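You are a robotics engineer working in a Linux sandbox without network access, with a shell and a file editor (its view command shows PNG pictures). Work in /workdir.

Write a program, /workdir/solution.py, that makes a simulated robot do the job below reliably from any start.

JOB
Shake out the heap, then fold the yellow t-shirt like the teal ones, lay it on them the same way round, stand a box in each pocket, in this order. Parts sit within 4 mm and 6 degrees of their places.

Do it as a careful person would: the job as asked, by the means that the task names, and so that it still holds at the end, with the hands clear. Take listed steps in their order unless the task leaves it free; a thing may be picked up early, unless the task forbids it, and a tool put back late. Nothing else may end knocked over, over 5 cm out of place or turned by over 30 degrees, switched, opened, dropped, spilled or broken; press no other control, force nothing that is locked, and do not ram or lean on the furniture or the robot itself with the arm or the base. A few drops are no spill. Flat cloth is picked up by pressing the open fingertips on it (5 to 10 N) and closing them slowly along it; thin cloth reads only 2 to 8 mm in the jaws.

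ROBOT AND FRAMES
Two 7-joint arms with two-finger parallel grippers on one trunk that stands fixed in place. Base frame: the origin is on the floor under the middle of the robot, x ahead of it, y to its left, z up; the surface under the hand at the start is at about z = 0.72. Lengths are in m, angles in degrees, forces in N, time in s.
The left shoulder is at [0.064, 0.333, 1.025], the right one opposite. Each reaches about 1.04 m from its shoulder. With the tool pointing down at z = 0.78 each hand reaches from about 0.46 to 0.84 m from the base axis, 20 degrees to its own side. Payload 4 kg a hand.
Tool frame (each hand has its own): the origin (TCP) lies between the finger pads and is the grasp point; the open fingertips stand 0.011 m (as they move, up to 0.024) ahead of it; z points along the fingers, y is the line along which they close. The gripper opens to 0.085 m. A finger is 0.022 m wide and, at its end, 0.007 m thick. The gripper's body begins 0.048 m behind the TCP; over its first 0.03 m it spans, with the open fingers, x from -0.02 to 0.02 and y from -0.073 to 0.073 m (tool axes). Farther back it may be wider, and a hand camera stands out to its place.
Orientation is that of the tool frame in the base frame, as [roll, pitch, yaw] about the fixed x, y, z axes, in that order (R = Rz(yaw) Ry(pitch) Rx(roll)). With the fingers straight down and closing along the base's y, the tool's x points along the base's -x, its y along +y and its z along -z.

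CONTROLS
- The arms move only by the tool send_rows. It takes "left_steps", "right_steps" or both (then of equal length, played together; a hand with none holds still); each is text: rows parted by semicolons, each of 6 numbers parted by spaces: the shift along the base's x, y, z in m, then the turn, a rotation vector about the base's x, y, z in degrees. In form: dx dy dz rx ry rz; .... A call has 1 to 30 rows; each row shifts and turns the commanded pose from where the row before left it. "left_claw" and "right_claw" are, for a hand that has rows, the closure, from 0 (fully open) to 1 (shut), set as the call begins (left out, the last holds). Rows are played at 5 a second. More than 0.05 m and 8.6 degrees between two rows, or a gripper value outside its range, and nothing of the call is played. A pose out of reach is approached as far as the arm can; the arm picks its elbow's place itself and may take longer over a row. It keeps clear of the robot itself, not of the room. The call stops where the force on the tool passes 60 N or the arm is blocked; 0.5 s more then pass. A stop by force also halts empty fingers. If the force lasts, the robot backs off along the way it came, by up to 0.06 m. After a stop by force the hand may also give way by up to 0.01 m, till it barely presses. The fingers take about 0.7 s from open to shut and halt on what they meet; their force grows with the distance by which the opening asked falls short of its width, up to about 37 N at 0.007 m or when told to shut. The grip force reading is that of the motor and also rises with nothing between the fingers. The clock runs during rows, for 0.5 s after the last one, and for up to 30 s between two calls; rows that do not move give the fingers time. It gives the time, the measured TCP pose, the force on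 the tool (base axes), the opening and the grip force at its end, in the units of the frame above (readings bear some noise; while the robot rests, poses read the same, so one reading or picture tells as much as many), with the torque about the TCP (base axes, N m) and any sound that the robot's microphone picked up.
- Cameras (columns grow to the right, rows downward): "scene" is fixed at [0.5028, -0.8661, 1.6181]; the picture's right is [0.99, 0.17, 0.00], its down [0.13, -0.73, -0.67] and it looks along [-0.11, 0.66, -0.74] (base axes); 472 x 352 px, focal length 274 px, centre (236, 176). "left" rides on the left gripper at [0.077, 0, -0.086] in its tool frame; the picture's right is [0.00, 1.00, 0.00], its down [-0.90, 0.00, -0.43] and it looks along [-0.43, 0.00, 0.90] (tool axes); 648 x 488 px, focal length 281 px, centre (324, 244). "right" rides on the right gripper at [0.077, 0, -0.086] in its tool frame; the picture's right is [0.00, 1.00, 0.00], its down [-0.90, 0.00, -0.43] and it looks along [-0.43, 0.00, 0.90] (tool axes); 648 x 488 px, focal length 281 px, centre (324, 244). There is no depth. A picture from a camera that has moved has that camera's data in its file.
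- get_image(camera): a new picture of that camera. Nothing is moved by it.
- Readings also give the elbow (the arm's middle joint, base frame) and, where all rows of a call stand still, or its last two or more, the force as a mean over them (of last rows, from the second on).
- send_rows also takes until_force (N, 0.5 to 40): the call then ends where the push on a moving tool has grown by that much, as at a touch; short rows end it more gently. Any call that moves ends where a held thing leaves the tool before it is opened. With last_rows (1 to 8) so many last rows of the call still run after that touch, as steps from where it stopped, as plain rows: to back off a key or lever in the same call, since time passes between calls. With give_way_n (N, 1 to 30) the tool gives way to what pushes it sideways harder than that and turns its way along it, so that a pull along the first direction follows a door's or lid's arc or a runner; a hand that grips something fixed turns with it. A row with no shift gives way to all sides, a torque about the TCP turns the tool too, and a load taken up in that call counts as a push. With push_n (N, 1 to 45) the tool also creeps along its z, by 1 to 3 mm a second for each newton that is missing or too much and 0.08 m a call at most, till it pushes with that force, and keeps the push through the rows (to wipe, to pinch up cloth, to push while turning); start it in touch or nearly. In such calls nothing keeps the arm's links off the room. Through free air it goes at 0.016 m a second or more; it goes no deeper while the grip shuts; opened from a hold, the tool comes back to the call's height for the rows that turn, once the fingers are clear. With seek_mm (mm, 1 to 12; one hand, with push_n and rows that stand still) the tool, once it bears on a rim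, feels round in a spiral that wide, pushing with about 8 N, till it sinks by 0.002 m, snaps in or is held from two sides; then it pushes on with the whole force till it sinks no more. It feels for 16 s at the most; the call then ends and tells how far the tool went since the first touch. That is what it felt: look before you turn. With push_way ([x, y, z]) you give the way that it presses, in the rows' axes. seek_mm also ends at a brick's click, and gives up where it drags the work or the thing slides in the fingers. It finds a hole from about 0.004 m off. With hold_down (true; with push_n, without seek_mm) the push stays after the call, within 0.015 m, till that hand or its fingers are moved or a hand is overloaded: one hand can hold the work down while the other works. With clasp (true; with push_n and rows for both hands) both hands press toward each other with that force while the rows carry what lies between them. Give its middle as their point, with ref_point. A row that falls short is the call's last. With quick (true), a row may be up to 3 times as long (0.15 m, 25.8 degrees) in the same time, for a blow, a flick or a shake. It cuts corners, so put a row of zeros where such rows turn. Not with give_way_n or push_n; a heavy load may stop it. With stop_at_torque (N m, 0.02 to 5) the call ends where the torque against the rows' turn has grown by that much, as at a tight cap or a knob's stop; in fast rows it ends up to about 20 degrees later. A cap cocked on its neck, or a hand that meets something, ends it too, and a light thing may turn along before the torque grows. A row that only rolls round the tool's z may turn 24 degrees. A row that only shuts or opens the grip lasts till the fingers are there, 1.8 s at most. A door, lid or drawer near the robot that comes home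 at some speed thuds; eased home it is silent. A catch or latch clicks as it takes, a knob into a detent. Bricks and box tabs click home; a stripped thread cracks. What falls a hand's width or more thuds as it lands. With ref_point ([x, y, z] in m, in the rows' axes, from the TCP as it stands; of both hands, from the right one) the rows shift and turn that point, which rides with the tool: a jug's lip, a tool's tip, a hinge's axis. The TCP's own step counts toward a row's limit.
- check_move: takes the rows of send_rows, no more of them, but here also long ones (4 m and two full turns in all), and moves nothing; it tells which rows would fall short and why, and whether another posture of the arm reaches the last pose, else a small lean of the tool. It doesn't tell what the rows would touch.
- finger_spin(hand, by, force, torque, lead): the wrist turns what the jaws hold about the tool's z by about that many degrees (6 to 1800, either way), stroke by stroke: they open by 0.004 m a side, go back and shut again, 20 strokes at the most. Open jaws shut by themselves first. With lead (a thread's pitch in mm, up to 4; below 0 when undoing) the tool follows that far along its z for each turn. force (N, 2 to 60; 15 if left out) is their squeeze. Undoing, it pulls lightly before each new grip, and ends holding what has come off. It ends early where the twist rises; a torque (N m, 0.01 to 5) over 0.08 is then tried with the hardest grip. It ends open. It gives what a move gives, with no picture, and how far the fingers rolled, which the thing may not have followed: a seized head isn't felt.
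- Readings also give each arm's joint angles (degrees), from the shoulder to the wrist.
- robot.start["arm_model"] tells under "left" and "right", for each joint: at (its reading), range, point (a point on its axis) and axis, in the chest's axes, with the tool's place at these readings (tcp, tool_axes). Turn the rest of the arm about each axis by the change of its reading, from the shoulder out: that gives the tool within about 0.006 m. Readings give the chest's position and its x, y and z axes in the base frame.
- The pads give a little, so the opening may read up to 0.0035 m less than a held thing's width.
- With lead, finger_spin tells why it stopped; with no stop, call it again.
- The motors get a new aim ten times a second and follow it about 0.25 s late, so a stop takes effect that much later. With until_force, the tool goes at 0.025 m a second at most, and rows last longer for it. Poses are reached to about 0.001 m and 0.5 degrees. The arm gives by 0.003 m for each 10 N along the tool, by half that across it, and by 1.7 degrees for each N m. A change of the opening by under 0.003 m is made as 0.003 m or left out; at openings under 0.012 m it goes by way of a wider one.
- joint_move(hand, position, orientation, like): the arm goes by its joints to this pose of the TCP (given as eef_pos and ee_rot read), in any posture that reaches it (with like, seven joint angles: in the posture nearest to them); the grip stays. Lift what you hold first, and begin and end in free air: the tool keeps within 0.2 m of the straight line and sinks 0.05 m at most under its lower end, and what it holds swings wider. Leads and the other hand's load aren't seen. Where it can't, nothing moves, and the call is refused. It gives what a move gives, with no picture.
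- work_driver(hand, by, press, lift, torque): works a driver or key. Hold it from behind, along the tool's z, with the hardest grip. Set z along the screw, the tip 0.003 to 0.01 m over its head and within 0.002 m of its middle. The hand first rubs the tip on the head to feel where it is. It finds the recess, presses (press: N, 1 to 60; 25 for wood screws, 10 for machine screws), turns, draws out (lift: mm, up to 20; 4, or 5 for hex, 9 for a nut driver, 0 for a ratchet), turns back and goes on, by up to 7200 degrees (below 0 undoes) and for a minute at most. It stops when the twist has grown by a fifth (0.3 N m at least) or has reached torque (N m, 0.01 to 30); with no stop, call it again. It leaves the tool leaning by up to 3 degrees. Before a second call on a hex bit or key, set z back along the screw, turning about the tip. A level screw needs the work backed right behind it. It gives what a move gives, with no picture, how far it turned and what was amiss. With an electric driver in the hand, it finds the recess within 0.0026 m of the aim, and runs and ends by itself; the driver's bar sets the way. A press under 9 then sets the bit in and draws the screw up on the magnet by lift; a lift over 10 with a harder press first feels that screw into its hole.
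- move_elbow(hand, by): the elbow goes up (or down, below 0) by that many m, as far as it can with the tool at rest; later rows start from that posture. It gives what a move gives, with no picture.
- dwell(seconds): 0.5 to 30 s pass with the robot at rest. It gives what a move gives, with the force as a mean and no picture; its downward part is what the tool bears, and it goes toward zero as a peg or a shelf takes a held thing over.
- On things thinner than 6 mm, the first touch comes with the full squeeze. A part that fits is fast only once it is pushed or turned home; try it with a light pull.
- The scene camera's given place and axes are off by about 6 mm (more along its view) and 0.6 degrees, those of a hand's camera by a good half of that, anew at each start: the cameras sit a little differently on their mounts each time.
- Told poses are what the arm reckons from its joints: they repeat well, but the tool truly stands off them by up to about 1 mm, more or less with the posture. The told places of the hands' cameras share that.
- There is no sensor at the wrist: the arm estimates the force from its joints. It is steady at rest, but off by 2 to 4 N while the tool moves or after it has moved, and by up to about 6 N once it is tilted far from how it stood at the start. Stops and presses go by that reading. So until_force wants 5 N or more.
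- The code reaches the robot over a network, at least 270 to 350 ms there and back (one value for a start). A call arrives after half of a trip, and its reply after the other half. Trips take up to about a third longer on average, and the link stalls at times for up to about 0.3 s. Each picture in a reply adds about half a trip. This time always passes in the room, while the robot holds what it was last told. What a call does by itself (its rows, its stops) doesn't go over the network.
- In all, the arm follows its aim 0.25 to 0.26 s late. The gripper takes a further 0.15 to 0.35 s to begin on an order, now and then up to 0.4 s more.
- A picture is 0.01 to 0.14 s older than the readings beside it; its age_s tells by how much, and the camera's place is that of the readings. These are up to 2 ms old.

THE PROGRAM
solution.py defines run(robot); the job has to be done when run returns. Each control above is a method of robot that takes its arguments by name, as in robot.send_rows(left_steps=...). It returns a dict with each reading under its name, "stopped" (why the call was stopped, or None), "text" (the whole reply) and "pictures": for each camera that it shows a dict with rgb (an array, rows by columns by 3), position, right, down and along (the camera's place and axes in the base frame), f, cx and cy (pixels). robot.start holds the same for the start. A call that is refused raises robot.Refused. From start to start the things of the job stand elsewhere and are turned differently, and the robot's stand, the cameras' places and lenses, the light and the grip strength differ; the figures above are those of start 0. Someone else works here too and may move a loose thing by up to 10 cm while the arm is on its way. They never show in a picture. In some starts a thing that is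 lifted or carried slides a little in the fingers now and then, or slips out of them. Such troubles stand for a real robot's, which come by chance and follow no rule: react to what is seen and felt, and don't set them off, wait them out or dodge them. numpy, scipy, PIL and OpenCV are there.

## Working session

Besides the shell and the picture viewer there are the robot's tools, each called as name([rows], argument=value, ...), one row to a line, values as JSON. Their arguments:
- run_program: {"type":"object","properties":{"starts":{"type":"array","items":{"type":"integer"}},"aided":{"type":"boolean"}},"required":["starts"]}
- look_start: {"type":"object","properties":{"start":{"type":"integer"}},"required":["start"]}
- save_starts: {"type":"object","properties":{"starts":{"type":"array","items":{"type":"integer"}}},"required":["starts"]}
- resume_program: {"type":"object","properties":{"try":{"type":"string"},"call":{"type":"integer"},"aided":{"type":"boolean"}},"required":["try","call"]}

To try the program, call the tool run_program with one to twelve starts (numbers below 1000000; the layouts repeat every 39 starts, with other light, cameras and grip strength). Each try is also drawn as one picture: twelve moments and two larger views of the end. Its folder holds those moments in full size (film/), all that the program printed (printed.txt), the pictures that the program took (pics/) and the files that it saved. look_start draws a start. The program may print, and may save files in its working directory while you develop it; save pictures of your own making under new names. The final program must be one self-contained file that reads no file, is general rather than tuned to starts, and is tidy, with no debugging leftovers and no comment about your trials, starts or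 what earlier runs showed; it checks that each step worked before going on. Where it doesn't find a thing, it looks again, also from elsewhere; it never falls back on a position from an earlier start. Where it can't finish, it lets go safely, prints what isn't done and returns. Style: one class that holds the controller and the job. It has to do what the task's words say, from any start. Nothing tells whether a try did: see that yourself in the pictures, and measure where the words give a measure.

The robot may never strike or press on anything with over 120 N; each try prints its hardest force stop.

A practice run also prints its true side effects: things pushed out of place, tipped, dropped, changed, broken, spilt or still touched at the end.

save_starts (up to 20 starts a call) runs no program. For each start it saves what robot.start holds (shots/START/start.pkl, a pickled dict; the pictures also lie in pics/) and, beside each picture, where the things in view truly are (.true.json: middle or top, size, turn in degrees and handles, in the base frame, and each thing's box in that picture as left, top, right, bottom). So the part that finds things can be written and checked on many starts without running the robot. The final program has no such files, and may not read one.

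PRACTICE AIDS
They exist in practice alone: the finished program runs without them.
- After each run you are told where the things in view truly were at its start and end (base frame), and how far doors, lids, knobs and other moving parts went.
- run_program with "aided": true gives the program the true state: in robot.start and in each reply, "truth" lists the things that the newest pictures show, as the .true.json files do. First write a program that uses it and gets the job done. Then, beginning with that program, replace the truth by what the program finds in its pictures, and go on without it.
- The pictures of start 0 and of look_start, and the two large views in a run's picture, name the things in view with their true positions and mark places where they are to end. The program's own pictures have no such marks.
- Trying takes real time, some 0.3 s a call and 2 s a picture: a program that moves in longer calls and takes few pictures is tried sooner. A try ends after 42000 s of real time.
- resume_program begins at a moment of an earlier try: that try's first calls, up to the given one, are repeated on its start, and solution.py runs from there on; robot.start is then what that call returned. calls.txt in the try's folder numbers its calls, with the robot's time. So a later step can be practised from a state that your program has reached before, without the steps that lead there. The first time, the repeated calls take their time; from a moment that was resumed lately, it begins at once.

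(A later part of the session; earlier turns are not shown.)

View /workdir/dev/a.png

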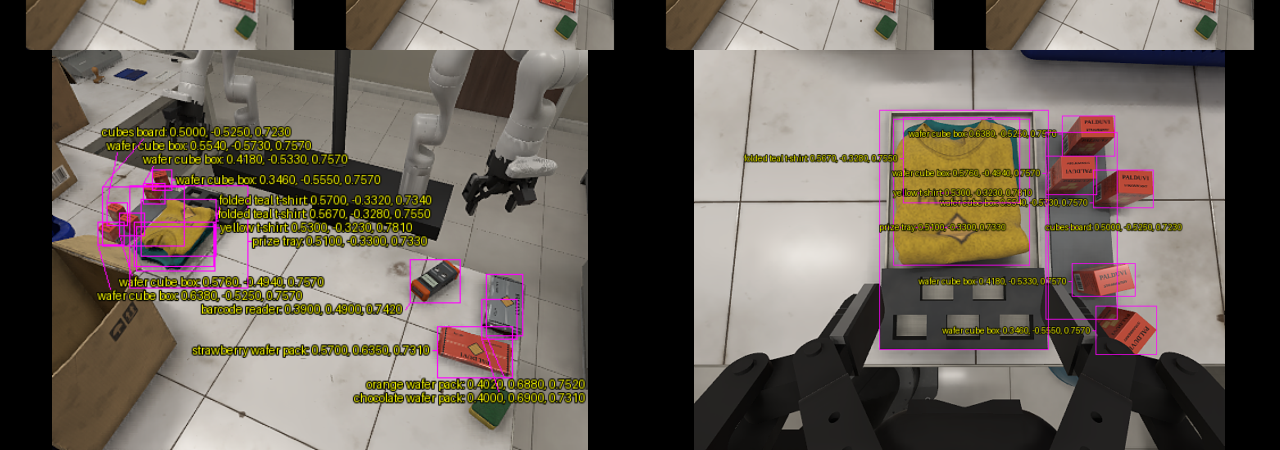

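```bash
cd /workdir/dev; cat src/a_core.py
```

```text
"""Shake out and fold the yellow t-shirt, lay it on the teal pile, stand a box in each pocket."""
from types import SimpleNamespace

import cv2
import numpy as np
from scipy import ndimage
from scipy.spatial.transform import Rotation

HANDS = ("left", "right")
SIDE = {"left": 1, "right": -1}
OTHER = {"left": "right", "right": "left"}
X, Y, Z = np.eye(3)
TABLE = 0.72

# The robot
SHOULDER = {h: np.array([0.062, 0.332 * SIDE[h], 1.025]) for h in HANDS}
UPPER_ARM, FOREARM, WRIST = 0.4208, 0.3143, 0.3095
CAMERA = np.array([0.077, 0.0, -0.086])
MAX_OPENING = 0.085
TIP = 0.022                 # from the TCP to the ends of nearly shut fingers
CLEAR_ROWS = 285            # below this row a hand camera sees its own fingers

# The shirt
BODY_HALF_WIDTH, BODY_LENGTH = 0.16, 0.44
NECK_LINE = np.array([(0, -0.011), (0.025, -0.009), (0.051, 0), (0.094, -0.024), (0.131, -0.04)])
PILE_TOP = TABLE + 0.046


class Job:
    """The controller of both arms, the seeing, and the steps of the job."""

    class Failed(Exception):
        """A step did not do what it should."""

    def __init__(self, robot):
        self.robot = robot
        self.now = dict(robot.start)
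        self.pile = None

    # ------------------------------------------------------------------ geometry

    @staticmethod
    def way(azimuth):
        return np.array([np.cos(np.radians(azimuth)), np.sin(np.radians(azimuth)), 0.0])

    @staticmethod
    def azimuth(v):
        return np.degrees(np.arctan2(v[1], v[0]))

    @staticmethod
    def unit(v):
        return v / np.linalg.norm(v)

    @staticmethod
    def wrap(angle, period=360):
        return (angle + period / 2) % period - period / 2

    @staticmethod
    def at(point, z):
        return np.array([point[0], point[1], z])

    @staticmethod
    def slant(toward, angle):
        """The direction that leans from straight down toward a level direction."""
        return np.sin(np.radians(angle)) * toward - np.cos(np.radians(angle)) * Z

    @staticmethod
    def frame(angles):
        """Tool axes for (yaw, tilt, lean). The jaws close along yaw + 90 degrees; tilt lifts
        that line out of the level, and lean swings the fingertips about it, toward yaw."""
        return Rotation.from_euler("ZXY", np.asarray(angles) * [1, 1, -1], degrees=True).as_matrix() * [-1, 1, -1]

    @staticmethod
    def finger_drop(axes, opening):
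        """How far the lowest corner of the fingertips lies under the TCP."""
        ahead = 0.0235 - 0.0125 * (opening / MAX_OPENING) ** 2.6
        return -axes[..., 2, 2] * ahead + abs(axes[..., 2, 0]) * 0.011 + abs(axes[..., 2, 1]) * (opening / 2 + 0.004)

    @staticmethod
    def posture(hand, tcp, axes):
        """Shoulder-to-wrist distance, wrist bend and wrist roll with the elbow up."""
        def dot(a, b):
            return (a * b).sum(-1, keepdims=True)

        along = axes[..., 2]
        arm = tcp - WRIST * along - SHOULDER[hand]
        distance = np.linalg.norm(arm, axis=-1, keepdims=True)
        out = arm / distance
        up = Z - out * out[..., 2:]
        up /= np.linalg.norm(up, axis=-1, keepdims=True) + 1e-9
        span = np.clip(distance, 0.15, UPPER_ARM + FOREARM - 1e-4)
        foot = (UPPER_ARM ** 2 - FOREARM ** 2 + span ** 2) / (2 * span)
        fore = (out * (span - foot) - up * np.sqrt(UPPER_ARM ** 2 - foot ** 2)) / FOREARM
        bend = np.degrees(np.arccos(np.clip(dot(fore, along), -1, 1)))
        roll = np.degrees(np.arctan2(-dot(fore, axes[..., 1]), dot(fore, axes[..., 0])))
        return distance[..., 0], bend[..., 0], roll[..., 0]

    def strain(self, hand, tcp, axes):
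        """Zero where the arm reaches the pose with room to spare, clear of the table, of the
        robot's trunk and of the tall things that stand behind the tray."""
        distance, bend, roll = self.posture(hand, tcp, axes)
        camera, wrist = tcp + axes @ CAMERA, tcp - WRIST * axes[..., 2]
        excess = [1000 * (distance - 0.708), 1000 * (0.262 - distance), 3 * (bend - 108), abs(roll) - 160,
                  1000 * (TABLE + 0.052 - camera[..., 2]), 1000 * np.minimum(0.24 - wrist[..., 0], 1.2 - wrist[..., 2])]
        if self.pile is not None:
            for point in (camera, wrist):
                excess.append(1000 * ((point - self.pile - [0.165, 0.3, 0.12]) * [1, -1, 1]).min(-1))
        return sum(np.maximum(e, 0) for e in excess)

    def fit(self, hand, place, wish, yaw, level=False):
        """The pose with the fingertips at place that leans from the wished finger direction no more than
        the arm's reach demands, and its cost. With level, the jaws keep the wish's own tilt if they can."""
        tilt, lean = (g.ravel() for g in np.meshgrid(np.arange(-60, 61, 3.0), np.arange(-66, 67, 3.0)))
        angles = np.c_[np.full_like(tilt, yaw), tilt, lean]
        axes = self.frame(angles)
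        tcp = place - TIP * axes[..., 2]
        tcp[:, 2] = place[2] + self.finger_drop(axes, 0)
        cost = np.degrees(np.arccos(np.clip(axes[..., 2] @ self.unit(wish), -1, 1))) + 100 * self.strain(hand, tcp, axes)
        if level:
            cost += 30 * abs(tilt - 3 * round(np.degrees(np.arcsin(self.unit(wish) @ self.way(yaw + 90))) / 3))
        k = np.argmin(cost)
        return np.r_[tcp[k], angles[k]], cost[k] + 0.05 * abs(self.posture(hand, tcp[k], axes[k])[2])

    def plan(self, hand, points, closing, slack=0, camera=None):
        """Poses that take the fingertips through points of (place, wished finger direction[, turn]).
        The jaws close along the azimuth `closing`, give or take `slack`; `camera` is its better side."""
        options = []
        for offset in np.arange(-slack, slack + 1, 15.0):
            for yaw in (closing + offset - 90, closing + offset + 90):
                poses, costs = zip(*(self.fit(hand, place, wish, yaw + sum(turn), level=i == 0)
                                     for i, (place, wish, *turn) in enumerate(points)))
                wrong_side = camera is not None and self.way(yaw) @ camera > 0
                options.append((np.mean(costs) + 0.5 * abs(offset) + 40 * wrong_side, list(poses)))
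        return min(options, key=lambda option: option[0])[1]

    def view_pose(self, hand, target, distance, slope=12):
        """The pose from which the hand's camera sees the target in the clear part of its picture."""
        options = []
        for more in range(-18, 40, 3):
            heading = self.azimuth(target - SHOULDER[hand]) * np.clip(more / 9, 0, 1)
            angles = np.array([heading + 180, 0, -(slope + more + 10)])
            axes = self.frame(angles)
            tcp = target - distance * self.slant(self.way(heading), slope + more) - axes @ CAMERA
            options.append((100 * self.strain(hand, tcp, axes) + abs(more), np.r_[tcp, angles]))
        return min(options, key=lambda option: option[0])[1]

    # ------------------------------------------------------------------ moving

    def pose(self, hand):
        """The hand's pose as x, y, z, yaw, tilt, lean."""
        axes = Rotation.from_euler("xyz", self.now[hand + "_ee_rot"], degrees=True).as_matrix()
        angles = Rotation.from_matrix(axes * [-1, 1, -1]).as_euler("ZXY", degrees=True) * [1, 1, -1]
        return np.r_[self.now[hand + "_eef_pos"], angles]

    def shifted(self, hand, shift):
        return self.pose(hand) + np.r_[shift, 0, 0, 0]

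    def eased(self, hand, shift):
        """The shifted pose, leaning a little where the arm would otherwise run out of reach."""
        pose = self.shifted(hand, shift)
        axes = self.frame(pose[3:])
        if self.strain(hand, pose[:3], axes) < 8:
            return pose
        place = self.at(pose[:3] + TIP * axes[:, 2], pose[2] - self.finger_drop(axes, 0))
        return self.fit(hand, place, axes[:, 2], pose[3])[0]

    def fingertips(self, hand):
        pose = self.pose(hand)
        return pose[:3] + TIP * self.frame(pose[3:])[:, 2]

    def gap(self, hand):
        return self.now[hand + "_finger_gap"]

    def unwound(self, hand, pose):
        """The same pose with its yaw within the wrist's one turn."""
        pose = np.array(pose, float)
        wrist = pose[:3] - WRIST * self.frame(pose[3:])[:, 2]
        neutral = 180 + np.clip(self.azimuth(wrist - SHOULDER[hand]), -100, 100)
        pose[3] = neutral + self.wrap(pose[3] - neutral)
        return pose

    def send(self, rows, openings=None, **options):
        """Plays rows of any number. Returns why they were stopped, or None."""
        claws = {h + "_claw": float(np.clip(1 - w / MAX_OPENING, 0, 1)) for h, w in (openings or {}).items()}
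        for first in range(0, len(next(iter(rows.values()))), 30):
            steps = {h + "_steps": ";".join(" ".join(f"{v:.5f}" for v in row) for row in r[first:first + 30])
                     for h, r in rows.items()}
            self.now.update(self.robot.send_rows(**steps, **claws, **options))
            if self.now["stopped"]:
                break
        return self.now["stopped"]

    def move(self, ways, openings=None, step=0.045, rest=0, **options):
        """Takes the hands through their lists of poses together, in straight lines."""
        tracks = {h: [self.unwound(h, self.pose(h))] for h in ways}
        for goals in zip(*ways.values()):
            legs = {h: (tracks[h][-1], self.unwound(h, goal)) for h, goal in zip(ways, goals)}
            count = int(max(max(np.linalg.norm((b - a)[:3]) / step, self.turn_bound(b - a) / 8.2)
                            for a, b in legs.values())) + 1
            for h, (a, b) in legs.items():
                tracks[h] += [a + (b - a) * (i + 1) / count for i in range(count)]
        rows = {}
        for h, track in tracks.items():
            track = np.array(track + track[-1:] * rest)
            turned = Rotation.from_matrix(self.frame(track[:, 3:]))
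            rows[h] = np.c_[np.diff(track[:, :3], axis=0), (turned[1:] * turned[:-1].inv()).as_rotvec(degrees=True)]
        return self.send(rows, openings, **options)

    @staticmethod
    def turn_bound(change):
        """No turn that changes yaw, tilt and lean by this much is larger."""
        yaw, tilt, lean = abs(change[3:])
        return np.hypot(tilt, yaw + lean)

    def go(self, ways, openings=None, **options):
        """A move that has to get through."""
        stopped = self.move(ways, openings, **options)
        if stopped:
            raise self.Failed(f"a move was stopped: {stopped}")

    def jaws(self, openings, rows=1):
        self.send({h: np.zeros((rows, 6)) for h in openings}, openings)

    def swing_to(self, hand, pose):
        """Goes to a pose by the joints, ending with the elbow up and the wrist unwound."""
        axes = self.frame(pose[3:])
        _, bend, roll = self.posture(hand, pose[:3], axes)
        heading = self.azimuth(pose[:3] - WRIST * axes[:, 2] - SHOULDER[hand])
        like = [-SIDE[hand] * heading, 35, 0, 80, 0, bend, SIDE[hand] * roll]
        try:
            self.now.update(self.robot.joint_move(
                hand=hand, position=pose[:3].tolist(), like=[float(v) for v in like],
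                orientation=Rotation.from_matrix(axes).as_euler("xyz", degrees=True).tolist()))
        except self.robot.Refused:
            self.go({hand: [pose]})

    def stand(self, poses):
        """Takes empty hands to poses in free air, and puts right a wrist or an elbow that has turned over."""
        self.move({h: [pose] for h, pose in poses.items()}, dict.fromkeys(poses, MAX_OPENING))
        for h, pose in poses.items():
            joints = self.wrap(np.array(self.now[h + "_joint angles"]))
            if max(abs(joints[[2, 4]])) > 60 or joints[5] < 0 or np.linalg.norm((self.pose(h) - pose)[:3]) > 0.02:
                print("reset", h, joints.round())
                self.swing_to(h, pose)

    # ------------------------------------------------------------------ seeing

    def picture(self, camera):
        """A new picture, with its colours measured against the pale table."""
        picture = SimpleNamespace(**self.robot.get_image(camera=camera)["pictures"][camera])
        return self.balanced(picture)

    @staticmethod
    def balanced(picture):
        for name in ("position", "right", "down", "along"):
            setattr(picture, name, np.array(getattr(picture, name), float))
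        colour = cv2.GaussianBlur(np.asarray(picture.rgb, np.float32), (0, 0), 0.7) + 4
        sample = colour[:CLEAR_ROWS:4, ::4].reshape(-1, 3)
        pale = (sample.max(1) < 1.35 * sample.min(1)) & (sample.mean(1) >= np.percentile(sample.mean(1), 60))
        picture.colour = colour / np.median(sample[pale] if pale.any() else sample, axis=0)
        return picture

    @staticmethod
    def project(picture, points):
        """Columns and rows at which points appear."""
        ray = points - picture.position
        depth = np.maximum(ray @ picture.along, 1e-3)
        return np.stack([ray @ picture.right / depth * picture.f + picture.cx - 0.5,
                         ray @ picture.down / depth * picture.f + picture.cy - 0.5], -1)

    def sample(self, picture, points):
        """The colours at a grid of points; black outside the picture."""
        pixels = self.project(picture, points).astype(np.float32)
        return cv2.remap(picture.colour, pixels[..., 0], pixels[..., 1], cv2.INTER_LINEAR)

    def top_view(self, picture, centre, half, cell=0.002):
        """The picture as seen from straight above, on the level of centre: (points, colours)."""
        ticks = np.arange(-half, half, cell)
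        points = centre + ticks[:, None, None] * X + ticks[None, :, None] * Y
        return points, self.sample(picture, points)

    @staticmethod
    def is_yellow(c):
        return (c[..., 2] < 0.62 * c[..., 1]) & (c[..., 0] > 1.03 * c[..., 1]) & (c[..., 0] < 1.45 * c[..., 1])

    @staticmethod
    def is_teal(c):
        return (c[..., 0] < 0.62 * c[..., 1]) & (abs(c[..., 2] - 1.05 * c[..., 1]) < 0.13 * c[..., 1])

    def patch(self, picture, test, centre, half=0.5, least=0.008):
        """The largest patch of a colour on the level of centre, or None."""
        cell = 0.002
        points, colour = self.top_view(picture, centre, half, cell)
        mask = ndimage.binary_opening(ndimage.binary_closing(test(colour), iterations=2), iterations=1)
        labels, count = ndimage.label(ndimage.binary_fill_holes(mask))
        if count == 0:
            return None
        mask = labels == 1 + np.argmax(np.bincount(labels.ravel())[1:])
        if mask.sum() * cell ** 2 < least:
            return None
        rim = cv2.findContours(mask.astype(np.uint8), cv2.RETR_EXTERNAL, cv2.CHAIN_APPROX_NONE)[0][0][:, 0]
        outline = self.resampled(points[rim[:, 1], rim[:, 0]], cell)
        pixels = self.project(picture, outline)
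        whole = pixels.min() > 5 and pixels[:, 0].max() < 2 * picture.cx - 5 and pixels[:, 1].max() < CLEAR_ROWS + 5
        return SimpleNamespace(points=points[mask], colour=colour[mask], outline=outline, whole=whole,
                               centre=points[mask].mean(0), area=mask.sum() * cell ** 2)

    @staticmethod
    def resampled(outline, spacing):
        """A closed outline, smoothed, anticlockwise, with evenly spaced points."""
        outline = ndimage.gaussian_filter1d(outline, 1.0, axis=0, mode="wrap")
        if np.cross(outline, np.roll(outline, -1, axis=0))[:, 2].sum() < 0:
            outline = outline[::-1]
        closed = np.vstack([outline, outline[:1]])
        run = np.r_[0, np.cumsum(np.linalg.norm(np.diff(closed, axis=0), axis=1))]
        ticks = np.arange(0, run[-1], spacing)
        return np.stack([np.interp(ticks, run, closed[:, k]) for k in range(3)], -1)

    @staticmethod
    def corners(patch, arm=0.024, bluntest=140):
        """The outline's outward corners: where, how sharp, and which way is inward."""
        outline, k = patch.outline, int(arm / 0.002)
        back, ahead = np.roll(outline, k, axis=0) - outline, np.roll(outline, -k, axis=0) - outline
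        angle = np.degrees(np.arctan2(np.cross(ahead, back)[:, 2], (ahead * back).sum(1))) % 360
        peaks = (angle <= ndimage.minimum_filter1d(angle, 2 * k + 1, mode="wrap")) & (angle < bluntest)
        inward = (back + ahead) / (np.linalg.norm(back + ahead, axis=1, keepdims=True) + 1e-9)
        return [SimpleNamespace(index=i, place=outline[i], angle=angle[i], inward=inward[i])
                for i in np.flatnonzero(peaks)]

    def find_hem(self, shirt):
        """The shirt's frame from its hem, a straight edge between two straight sides, or None."""
        outline = shirt.outline
        rolled = np.vstack([outline] * 3)
        best = None
        candidates = self.corners(shirt, arm=0.04, bluntest=135)
        for a in candidates:
            for b in candidates:
                run = (b.index - a.index) % len(outline)
                if not 0.22 < np.linalg.norm(b.place - a.place) < 0.345 or run > 190:
                    continue
                i, j = a.index + len(outline), a.index + len(outline) + run
                edges = [self.fit_line(e) for e in (rolled[i - 90:i - 25], rolled[i + 20:j - 20], rolled[j + 25:j + 90])]
                first, hem, second = edges
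                if max(abs(first.way @ hem.way), abs(second.way @ hem.way)) > 0.4 or first.way @ second.way > -0.93:
                    continue
                ends = [self.crossing(first, hem), self.crossing(second, hem)]
                missing = [np.linalg.norm(outline - end, axis=1).min() for end in ends]
                rough = max(e.rough for e in edges)
                width = np.linalg.norm(ends[1] - ends[0])
                if rough < 0.008 and 0.265 < width < 0.35 and (best is None or rough < best.rough):
                    up = self.unit(second.way - first.way)
                    best = SimpleNamespace(ends=ends, missing=missing, rough=rough, width=width, up=up,
                                           across=np.cross(Z, up), origin=(ends[0] + ends[1]) / 2,
                                           skew=abs(up @ hem.way))
        return best

    def find_neck(self, shirt):
        """The shirt's frame from its neckline, a hollow between two sloping shoulders, or None."""
        tips, count = self.corners(shirt, arm=0.016, bluntest=155), len(shirt.outline)
        necks = []
        for a, b in zip(tips, tips[1:] + tips[:1]):
            run = (b.index - a.index) % count
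            if not 0.082 < np.linalg.norm(b.place - a.place) < 0.118 or run > 64:
                continue
            across = self.unit(b.place - a.place)
            neck = SimpleNamespace(origin=(a.place + b.place) / 2, across=across, up=np.cross(across, Z),
                                   line=shirt.outline[(a.index + np.arange(-70, run + 71)) % count])
            u, v = self.local(neck.line[50:-50], neck)
            misfit = v - np.interp(abs(u), *NECK_LINE.T)
            neck.rough = np.std(misfit - np.polyfit(u, misfit, 1)[0] * u)
            if neck.rough < 0.006 and v[len(v) // 2] < -0.004 and abs(self.local(shirt.centre, neck)[0]) < 0.05:
                necks.append(neck)
        return min(necks, key=lambda n: n.rough, default=None)

    @staticmethod
    def fit_line(points):
        middle = points.mean(0)
        way = np.linalg.svd(points - middle, full_matrices=False)[2][0]
        way = way * np.sign(way @ (points[-1] - points[0]))
        return SimpleNamespace(middle=middle, way=way, rough=abs((points - middle) @ np.cross(Z, way)).max())

    @staticmethod
    def crossing(a, b):
        normal = np.cross(Z, b.way)
        return a.middle + a.way * ((b.middle - a.middle) @ normal) / (a.way @ normal)

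    @staticmethod
    def local(points, frame):
        """Points as (across, up) in the shirt's frame."""
        return (points - frame.origin) @ frame.across, (points - frame.origin) @ frame.up

    def body_cover(self, shirt, hem):
        """The share of a flat shirt's body that the patch covers, on its poorer side."""
        u, v = self.local(shirt.points, hem)
        inside = (abs(u) < 0.15) & (v > 0.01) & (v < np.minimum(0.41, 0.44 - 0.4 * abs(u)))
        whole = 0.075 * 0.40 + 0.075 * 0.385
        return min((inside & (u * side > 0)).sum() for side in (1, -1)) * 0.002 ** 2 / whole

    def print_share(self, shirt, frame, low, high):
        """The share of a band down the shirt's middle that is printed rather than plain."""
        u, v = self.local(shirt.points, frame)
        band = shirt.colour[(abs(u) < 0.06) & (v > low) & (v < high)]
        if len(band) == 0:
            return 0.0
        blueness = band[:, 2] / band[:, 1]
        return float(np.mean(blueness > np.median(blueness) + 0.1))
```

```bash
cd /workdir/dev; cat src/b_cloth.py
```

```text
    # ------------------------------------------------------------------ looking about

    def see_pile(self, near, distance):
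        """The teal pile's middle, length, width and collar direction, or None."""
        self.stand({"right": self.view_pose("right", near, distance, 6)})
        pile = self.patch(self.picture("right"), self.is_teal, self.at(near, PILE_TOP - 0.008), half=0.6, least=0.02)
        if not (pile and pile.whole):
            return None
        middle, sizes, angle = cv2.minAreaRect(pile.outline[:, :2].astype(np.float32))
        up = self.way(angle if sizes[0] > sizes[1] else angle + 90)
        badge = pile.points[pile.colour[:, 0] > pile.colour[:, 1]]
        crease = badge.mean(0) - pile.centre if len(badge) > 30 else -X
        return SimpleNamespace(middle=self.at(middle, PILE_TOP), up=-np.sign(up @ crease) * up,
                               length=max(sizes), width=min(sizes))

    def survey(self):
        """Finds the pile, and from it the clear table on its left where the shirt is worked."""
        spots = [self.at(spot, TABLE) for spot in ((0.52, -0.33), (0.65, -0.3), (0.42, -0.3), (0.55, -0.1), (0.55, -0.55))]
        self.swing_to("left", self.view_pose("left", np.array([0.62, 0.35, TABLE]), 0.6))
        self.swing_to("right", self.view_pose("right", spots[0], 0.6, 6))
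        pile = next(filter(None, (self.see_pile(spot, 0.6) for spot in spots)), None)
        if pile is None:
            raise self.Failed("the teal pile is not to be seen")
        self.pile = pile.middle
        front = self.pile[0] - 0.255
        self.near = float(np.clip(0.31, front + 0.005, front + 0.04))
        self.area = np.array([self.near + BODY_LENGTH / 2, self.pile[1] + 0.45, TABLE])

    def parked(self, hand):
        if hand == "right":
            return self.view_pose(hand, self.pile, 0.42, 6)
        place = np.array([0.42, self.area[1] + 0.42, 1.05])
        return self.plan(hand, [(place, -Z)], self.azimuth(place - SHOULDER[hand]) + 90)[0]

    def see_shirt(self):
        """The shirt from above. Looks where it should be, then round about, and centres it."""
        spots = [self.area + shift for shift in (0 * X, 0.15 * X + 0.25 * Y, -0.1 * X + 0.25 * Y, -0.25 * Y)]
        for _ in range(7):
            spot = spots.pop(0)
            self.stand({"left": self.view_pose("left", spot, 0.58), "right": self.parked("right")})
            shirt = self.patch(self.picture("left"), self.is_yellow, spot + 0.003 * Z, half=0.7)
            if shirt and shirt.whole and np.linalg.norm(shirt.centre - spot) < 0.16:
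                return shirt
            if shirt:
                spots.insert(0, self.at(shirt.centre, TABLE))
            if not spots:
                break
        raise self.Failed("the yellow shirt is not to be seen")

    # ------------------------------------------------------------------ handling cloth

    def pinch(self, plans, inward, opening=0.035, level=TABLE):
        """Presses the open fingertips on the cloth at each plan's first pose and shuts them."""
        hands = list(plans)
        for attempt in range(3):
            ways = {}
            for h in hands:
                pose = plans[h][0] + np.r_[0.006 * attempt * inward[h], 0, 0, 0]
                pose[2] = level + 0.0015 - 0.0008 * attempt + self.finger_drop(self.frame(pose[3:]), opening)
                ways[h] = [pose + np.r_[height * Z, 0, 0, 0] for height in (0.02 if attempt else 0.08, 0.01, 0.003, 0)]
            if attempt:
                self.jaws(dict.fromkeys(hands, opening))
            self.go(ways, dict.fromkeys(hands, opening))
            self.note("press")
            self.jaws(dict.fromkeys(hands, 0))
            self.move({h: [self.shifted(h, 0.012 * Z)] for h in hands}, rest=1)
            self.note("pinched")
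            hands = [h for h in hands if not self.holds(h)]
            if not hands:
                return
        raise self.Failed("the fingers did not catch the cloth")

    def holds(self, hand):
        return 0.0011 < self.gap(hand) < 0.028

    def carry(self, ways, **options):
        self.go(ways, **options)
        if not all(self.holds(h) for h in ways):
            raise self.Failed("the cloth slipped from the fingers")

    def release(self, strokes, opening=0.03):
        """Opens, strokes each edge down the given way, and rises."""
        self.jaws(dict.fromkeys(strokes, opening))
        self.go({h: [self.eased(h, stroke + 0.004 * Z), self.eased(h, stroke + 0.06 * Z),
                     self.eased(h, stroke + 0.13 * Z - 0.04 * X * (self.pose(h)[0] > self.pile[0]))]
                 for h, stroke in strokes.items()}, step=0.03)

    def shake(self, hands):
        """Flicks what hangs from the hands up and down, and lets it come to rest."""
        flick = [[-0.04, 0, 0.08], [0, 0, 0], [0.04, 0, -0.08], [0, 0, 0]]
        rows = np.pad(np.array(flick * 2 + [[0, 0, 0]] * 3, float), ((0, 0), (0, 3)))
        if self.send(dict.fromkeys(hands, rows), quick=True) or not all(self.holds(h) for h in hands):
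            raise self.Failed("the cloth slipped from the fingers")

    def stretch(self):
        """Draws the hands apart till the cloth between them is taut."""
        self.move({h: [self.shifted(h, 0.03 * SIDE[h] * Y)] for h in HANDS}, step=0.005, until_force=5)
        self.note("stretch")
        self.carry({h: [self.shifted(h, -0.003 * SIDE[h] * Y)] for h in HANDS})

    def hang_and_drag(self, tip):
        """Lifts the shirt by one tip, shakes it, and draws it out leftward along the table."""
        middle = self.area
        grasp = self.at(tip.place + 0.022 * tip.inward, TABLE)
        hand = "left" if grasp[1] > self.area[1] - 0.12 else "right"
        line = [(-0.23, 1.23), (-0.20, 1.15), (0.15, 0.80), (0.225, TABLE + 0.015)]
        points = [(grasp, -Z), (self.at(0.75 * grasp + 0.25 * middle, 1.05), -Z), (self.at(middle - 0.04 * X, 1.33), -Z)]
        points += [(self.at(middle + y * Y, z), -Z) for y, z in line]
        plan = self.plan(hand, points, self.azimuth(tip.inward) + 90, slack=45)
        if hand == "right":
            self.stand({"left": self.parked("left")})
        self.pinch({hand: plan}, {hand: tip.inward})
        self.carry({hand: [plan[1], plan[2] + np.r_[0.04, 0, -0.08, 0, 0, 0]]})
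        self.shake([hand])
        self.carry({hand: plan[3:]}, step=0.04)
        self.release({hand: 0.01 * Y})

    def hang(self, grasps, height, width=None):
        """Lifts the shirt by two (place, inward) grasps at the table's near side, and shakes it.
        Without a width to hold it at, the hands feel for it."""
        grasps = dict(zip(HANDS, sorted(grasps, key=lambda grasp: -grasp[0][1])))
        left, right = (grasps[h][0] for h in HANDS)
        span = width or np.linalg.norm(left - right) - 0.01
        turn = np.clip(90 - self.azimuth(left - right), -60, 60)
        line = [((left + right)[0] / 4 + self.near / 2, 0.65 * height), (self.near - 0.02, height)]
        plans = {}
        for h in HANDS:
            points = [(np.array([x, self.area[1] + SIDE[h] * span / 2, TABLE + z]), -Z, turn) for x, z in line]
            plans[h] = self.plan(h, [(self.at(grasps[h][0], TABLE), -Z)] + points, -turn, slack=30, camera=SIDE[h] * Y)
        self.pinch(plans, {h: grasps[h][1] for h in HANDS})
        self.carry({h: plans[h][1:] for h in HANDS})
        if width is None:
            self.stretch()
        self.shake(HANDS)
        self.note("hanging")

    def lay(self, line, step=0.04):
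        """Takes both hands along a line of (x from the near side, height over the table)."""
        self.carry({h: [self.fit(h, np.array([self.near + x, self.fingertips(h)[1], TABLE + z]), -Z, self.pose(h)[3])[0]
                        for x, z in line] for h in HANDS}, step=step)

    # ------------------------------------------------------------------ shaking out

    def best_tip(self, shirt):
        """A sharp corner that sticks out far, rather one on the far side."""
        tips = self.corners(shirt) or self.corners(shirt, bluntest=179)
        return max(tips, key=lambda t: np.linalg.norm(t.place - shirt.centre) + 0.0004 * (120 - max(t.angle, 80))
                   + 0.12 * t.place[0])

    def lay_by_sleeves(self, shirt):
        """Hangs the drawn-out shirt by its two ends and lays it down away from the robot. The hands
        back up as they land, so that the collar, which hangs over, comes to lie outward."""
        tips = self.corners(shirt)
        first = max(tips, key=lambda t: t.place[1])
        second = max(tips, key=lambda t: np.linalg.norm(t.place - first.place))
        self.hang([(t.place + 0.02 * t.inward, t.inward) for t in (first, second)], 0.40)
        self.lay_down()

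    def lay_down(self):
        self.lay([(-0.06, 0.33), (0.17, 0.11), (0.24, 0.09)])
        self.lay([(0.24, 0.085), (0.235, 0.06), (0.205, 0.012), (0.25, 0.012)], step=0.025)
        self.release(dict.fromkeys(HANDS, 0 * X))

    def lay_by_hem(self, hem):
        grasps = []
        for end in hem.ends:
            inward = self.unit(hem.origin - end)
            grasps.append((end + 0.02 * inward + 0.016 * hem.up, self.unit(inward + hem.up)))
        self.hang(grasps, 0.47, width=0.28)
        self.lay([(0.36, 0.47), (0.39, 0.42), (0.08, 0.06), (0.01, 0.012)])
        self.release(dict.fromkeys(HANDS, -0.025 * X))

    def draw_by_shoulders(self, shirt, neck):
        """Draws the shoulders away from the hem, low over the table, till no pleat is left."""
        body = shirt.points[shirt.points[:, 0] < shirt.points[:, 0].min() + 0.15]
        x = max(body[:, 0].min(), self.near - 0.01) + BODY_LENGTH - 0.03
        plans, inward = {}, {}
        for h, i in zip(HANDS, (len(neck.line) - 33, 32)):
            inward[h] = np.cross(Z, self.unit(neck.line[i + 8] - neck.line[i - 8]))
            grasp = self.at(neck.line[i] + 0.016 * inward[h], TABLE)
            goal = np.array([x, body[:, 1].mean() + 0.113 * SIDE[h], TABLE])
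            points = [(grasp, -Z), (0.7 * grasp + 0.3 * goal + 0.035 * Z, -Z), (0.1 * grasp + 0.9 * goal + 0.025 * Z, -Z),
                      (goal + 0.012 * Z, self.slant(-X, 15))]
            plans[h] = self.plan(h, points, 0, slack=30, camera=SIDE[h] * Y)
        self.pinch(plans, inward)
        self.carry({h: plans[h][1:] for h in HANDS}, step=0.025)
        self.note("drawn")
        self.release(dict.fromkeys(HANDS, 0.025 * X))

    def shake_out(self):
        """Works the shirt till it lies flat on its face. Returns the patch and its frame."""
        last = None
        for _ in range(self.v.get("turns", 9)):
            shirt = self.see_shirt()
            hem = self.find_hem(shirt)
            neck = self.find_neck(shirt) if shirt.area > 0.055 else None
            self.note(f"state last={last} area={shirt.area:.3f} " + (f"neck={neck.rough:.4f} " if neck else "") + (
                f"miss={np.round(hem.missing, 3)} rough={hem.rough:.3f} w={hem.width:.3f} skew={hem.skew:.2f} "
                f"cover={self.body_cover(shirt, hem):.3f} print={self.print_share(shirt, hem, 0.15, 0.35):.3f}" if hem else ""))
            try:
                if last == "shoulders" and hem and self.print_share(shirt, hem, 0.15, 0.35) > 0.02:
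                    self.hang_and_drag(max(self.corners(shirt, bluntest=179), key=lambda t: t.place @ (0.4 * hem.up - hem.across)))
                    last = "drag"
                elif last == "shoulders" and hem and self.body_cover(shirt, hem) > 0.94 and hem.skew < 0.09:
                    return shirt, hem
                elif neck and abs(neck.up[0]) > 0.45:
                    self.lay_by_shoulders(neck)
                    last = "shoulders"
                elif hem and max(hem.missing) < 0.02 and abs(hem.up[0]) > 0.7:
                    self.lay_by_hem(hem)
                    last = "hem"
                elif last == "drag" and len(self.corners(shirt)) > 1:
                    self.lay_by_tips(shirt)
                    last = "tips"
                else:
                    self.hang_and_drag(self.best_tip(shirt))
                    last = "drag"
            except self.Failed as trouble:
                print(trouble)
                self.let_go()
                last = None
        raise self.Failed("the shirt would not lie flat")

    def let_go(self):
        """Lowers whatever cloth is still held onto the clear table, opens and rises."""
        holding = [h for h in HANDS if self.holds(h)]
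        empty = [h for h in HANDS if h not in holding]
        if empty:
            self.move({h: [self.eased(h, 0.05 * Z), self.parked(h)] for h in empty})
        if holding:
            middle = np.mean([self.fingertips(h) for h in holding], axis=0)
            if middle[2] > TABLE + 0.08:
                shift = self.at(self.area - middle, 0)
                self.move({h: [self.eased(h, shift), self.eased(h, shift + (TABLE + 0.08 - middle[2]) * Z)]
                           for h in holding})
            self.jaws(dict.fromkeys(holding, 0.04))
            self.move({h: [self.eased(h, 0.12 * Z)] for h in holding})

    # ------------------------------------------------------------------ folding

    def arc(self, grasp, landing, height, lean, side_lean=0 * X):
        """Fingertip points that turn a flap over from grasp to landing."""
        back = self.unit(self.at(grasp - landing, 0))
        points = []
        for share in np.linspace(0, 1, 9):
            place = grasp + (landing - grasp) * (1 - np.cos(np.pi * share)) / 2 + height * np.sin(np.pi * share) * Z
            points.append((place, self.unit(self.slant(back, lean * share) + side_lean)))
        return points

    def edge(self, shirt, frame, side, v, band=0.012):
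        """How far the outline reaches to one side at the height v."""
        us, vs = self.local(shirt.outline, frame)
        there = abs(vs - v) < band
        if not there.any():
            raise self.Failed("the shirt is not where it was")
        return (side * us[there]).max()

    def fold_side(self, shirt, frame, side, line):
        outward = side * frame.across
        us, vs = self.local(shirt.outline, frame)
        k = np.argmax(side * us + 0.35 * vs - 9 * (vs < 0.22))
        sleeve = min(vs[k] - 0.008, 0.35)
        spots = []
        for v, lands in ((0.028, 0.012), (sleeve, 0.018)):
            u = self.edge(shirt, frame, side, v, 0.004) - 0.014
            base = self.at(frame.origin + v * frame.up, TABLE)
            spots.append(self.arc(base + u * outward, base + (2 * line - u + 0.012) * outward + lands * Z,
                                  0.75 * (u - line), 45))
        spots.sort(key=lambda points: -points[0][0][0])
        far = "left" if outward[1] > 0 else "right"
        plans = {h: self.plan(h, points, self.azimuth(outward), slack=45, camera=X)
                 for h, points in zip((far, OTHER[far]), spots)}
        self.pinch(plans, dict.fromkeys(plans, -outward))
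        self.carry({h: plan[1:] for h, plan in plans.items()})
        self.release(dict.fromkeys(plans, -0.025 * outward))

    def end(self, shirt, frame, sign, u, band=0.012):
        us, vs = self.local(shirt.outline, frame)
        there = abs(us - u) < band
        if not there.any():
            raise self.Failed("the shirt is not where it was")
        return sign * (sign * vs[there]).max()

    def profile(self, shirt, frame):
        us, vs = self.local(shirt.outline, frame)
        ticks = np.arange(vs.min() + 0.02, vs.max() - 0.01, 0.04)
        self.note(f"v {vs.min():.3f} {vs.max():.3f} u+ {[int(1000 * self.edge(shirt, frame, 1, v)) for v in ticks]} u- {[int(1000 * self.edge(shirt, frame, -1, v)) for v in ticks]}")

    def fold_half(self, shirt, frame, sign):
        """Turns the collar end (sign 1) or the hem end (-1) over onto the other."""
        us, vs = self.local(shirt.outline, frame)
        low, high = self.end(shirt, frame, -1, 0, 0.06), vs.max()
        line = (low + high) / 2 - 0.008
        middle = np.median([self.edge(shirt, frame, 1, v) - self.edge(shirt, frame, -1, v) for v in (0.05, 0.15, 0.25, 0.35)]) / 2
        plans = {}
        for h in HANDS:
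            u = middle + 0.07 * SIDE[h] * np.sign(frame.across[1])
            v = self.end(shirt, frame, sign, u, 0.004) - sign * 0.014
            base = self.at(frame.origin + u * frame.across, TABLE)
            points = self.arc(base + v * frame.up, base + (2 * line - v + sign * 0.015) * frame.up + 0.028 * Z,
                              0.7 * abs(v - line), 30, -0.2 * SIDE[h] * Y)
            plans[h] = self.plan(h, points, self.azimuth(frame.up), slack=15, camera=SIDE[h] * Y)
        self.pinch(plans, dict.fromkeys(plans, -sign * frame.up), opening=0.04, level=TABLE + 0.001)
        self.carry({h: plan[1:] for h, plan in plans.items()})
        self.note("half")
        self.release({h: -self.v["hs"] * sign * frame.up + 0.008 * Z for h in HANDS})

    def fold(self, shirt, hem):
        neck = self.find_neck(shirt)
        up = self.unit(neck.origin - hem.origin) if neck else hem.up
        frame = SimpleNamespace(origin=hem.origin, up=up, across=np.cross(Z, up))
        self.profile(shirt, frame)
        for side in (1, -1):
            self.fold_side(shirt, frame, side, 0.097)
            shirt = self.see_shirt()
            self.profile(shirt, frame)
        sign = self.v["over"]
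        self.fold_half(shirt, frame, sign)
        shirt = self.see_shirt()
        self.profile(shirt, frame)
        return shirt, frame, sign

    def lay_on_pile(self, shirt, frame, sign):
        pile = self.see_pile(self.pile, 0.42)
        self.note(f"pile {pile}")
        by_crease = self.v["crease"]
        opening, inset = self.v["w"]
        us, vs = self.local(shirt.outline, frame)
        middle = (np.percentile(us, 5) + np.percentile(us, 95)) / 2
        length = vs.max() - vs.min()
        held = sign if by_crease else -sign
        outward = held * frame.up
        ahead = -pile.up if by_crease else pile.up
        turn = self.wrap(self.azimuth(-pile.up) - self.azimuth(frame.up))
        v = self.end(shirt, frame, held, middle, 0.012) - held * inset
        hang = abs(v - (vs.min() if held > 0 else vs.max()))
        grasp = self.at(frame.origin + middle * frame.across + v * frame.up, TABLE)
        foot = pile.middle - ahead * length / 2
        aloft = self.at(grasp - 0.6 * hang * outward, PILE_TOP + hang + 0.05)
        points = [(grasp, -Z), (grasp - 0.25 * hang * outward + 0.6 * hang * Z, -Z), (aloft, -Z),
                  (self.at(self.pile + 0.24 * Y, aloft[2]), -Z, turn),
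                  (foot - ahead * 0.015 + (hang + 0.05) * Z, -Z, turn),
                  (foot - ahead * 0.015 + (hang + 0.005) * Z, -Z, turn),
                  (foot + ahead * 0.55 * hang + 0.55 * hang * Z, -Z, turn),
                  (foot + ahead * 0.9 * hang + 0.22 * hang * Z, self.slant(-ahead, 15), turn),
                  (foot + ahead * hang + 0.012 * Z, self.slant(-ahead, 30), turn)]
        plan = self.plan("right", points, self.azimuth(frame.up), camera=-Y)
        self.stand({"left": self.parked("left")})
        self.pinch({"right": plan}, {"right": -outward}, opening=opening, level=TABLE + 0.002)
        self.carry({"right": plan[1:3]}, step=0.035)
        self.picture("scene")
        self.carry({"right": plan[3:5]}, step=0.035, rest=4)
        self.picture("scene")
        self.carry({"right": plan[5:]}, step=0.025)
        self.note("laid")
        self.picture("scene")
        self.release({"right": 0.03 * ahead + 0.005 * Z}, opening=0.045)
        for slope in (4, 40):
            self.go({"right": [self.view_pose("right", self.pile, 0.36, slope)]}, {"right": MAX_OPENING})
            self.picture("right")
        self.note("done")
```

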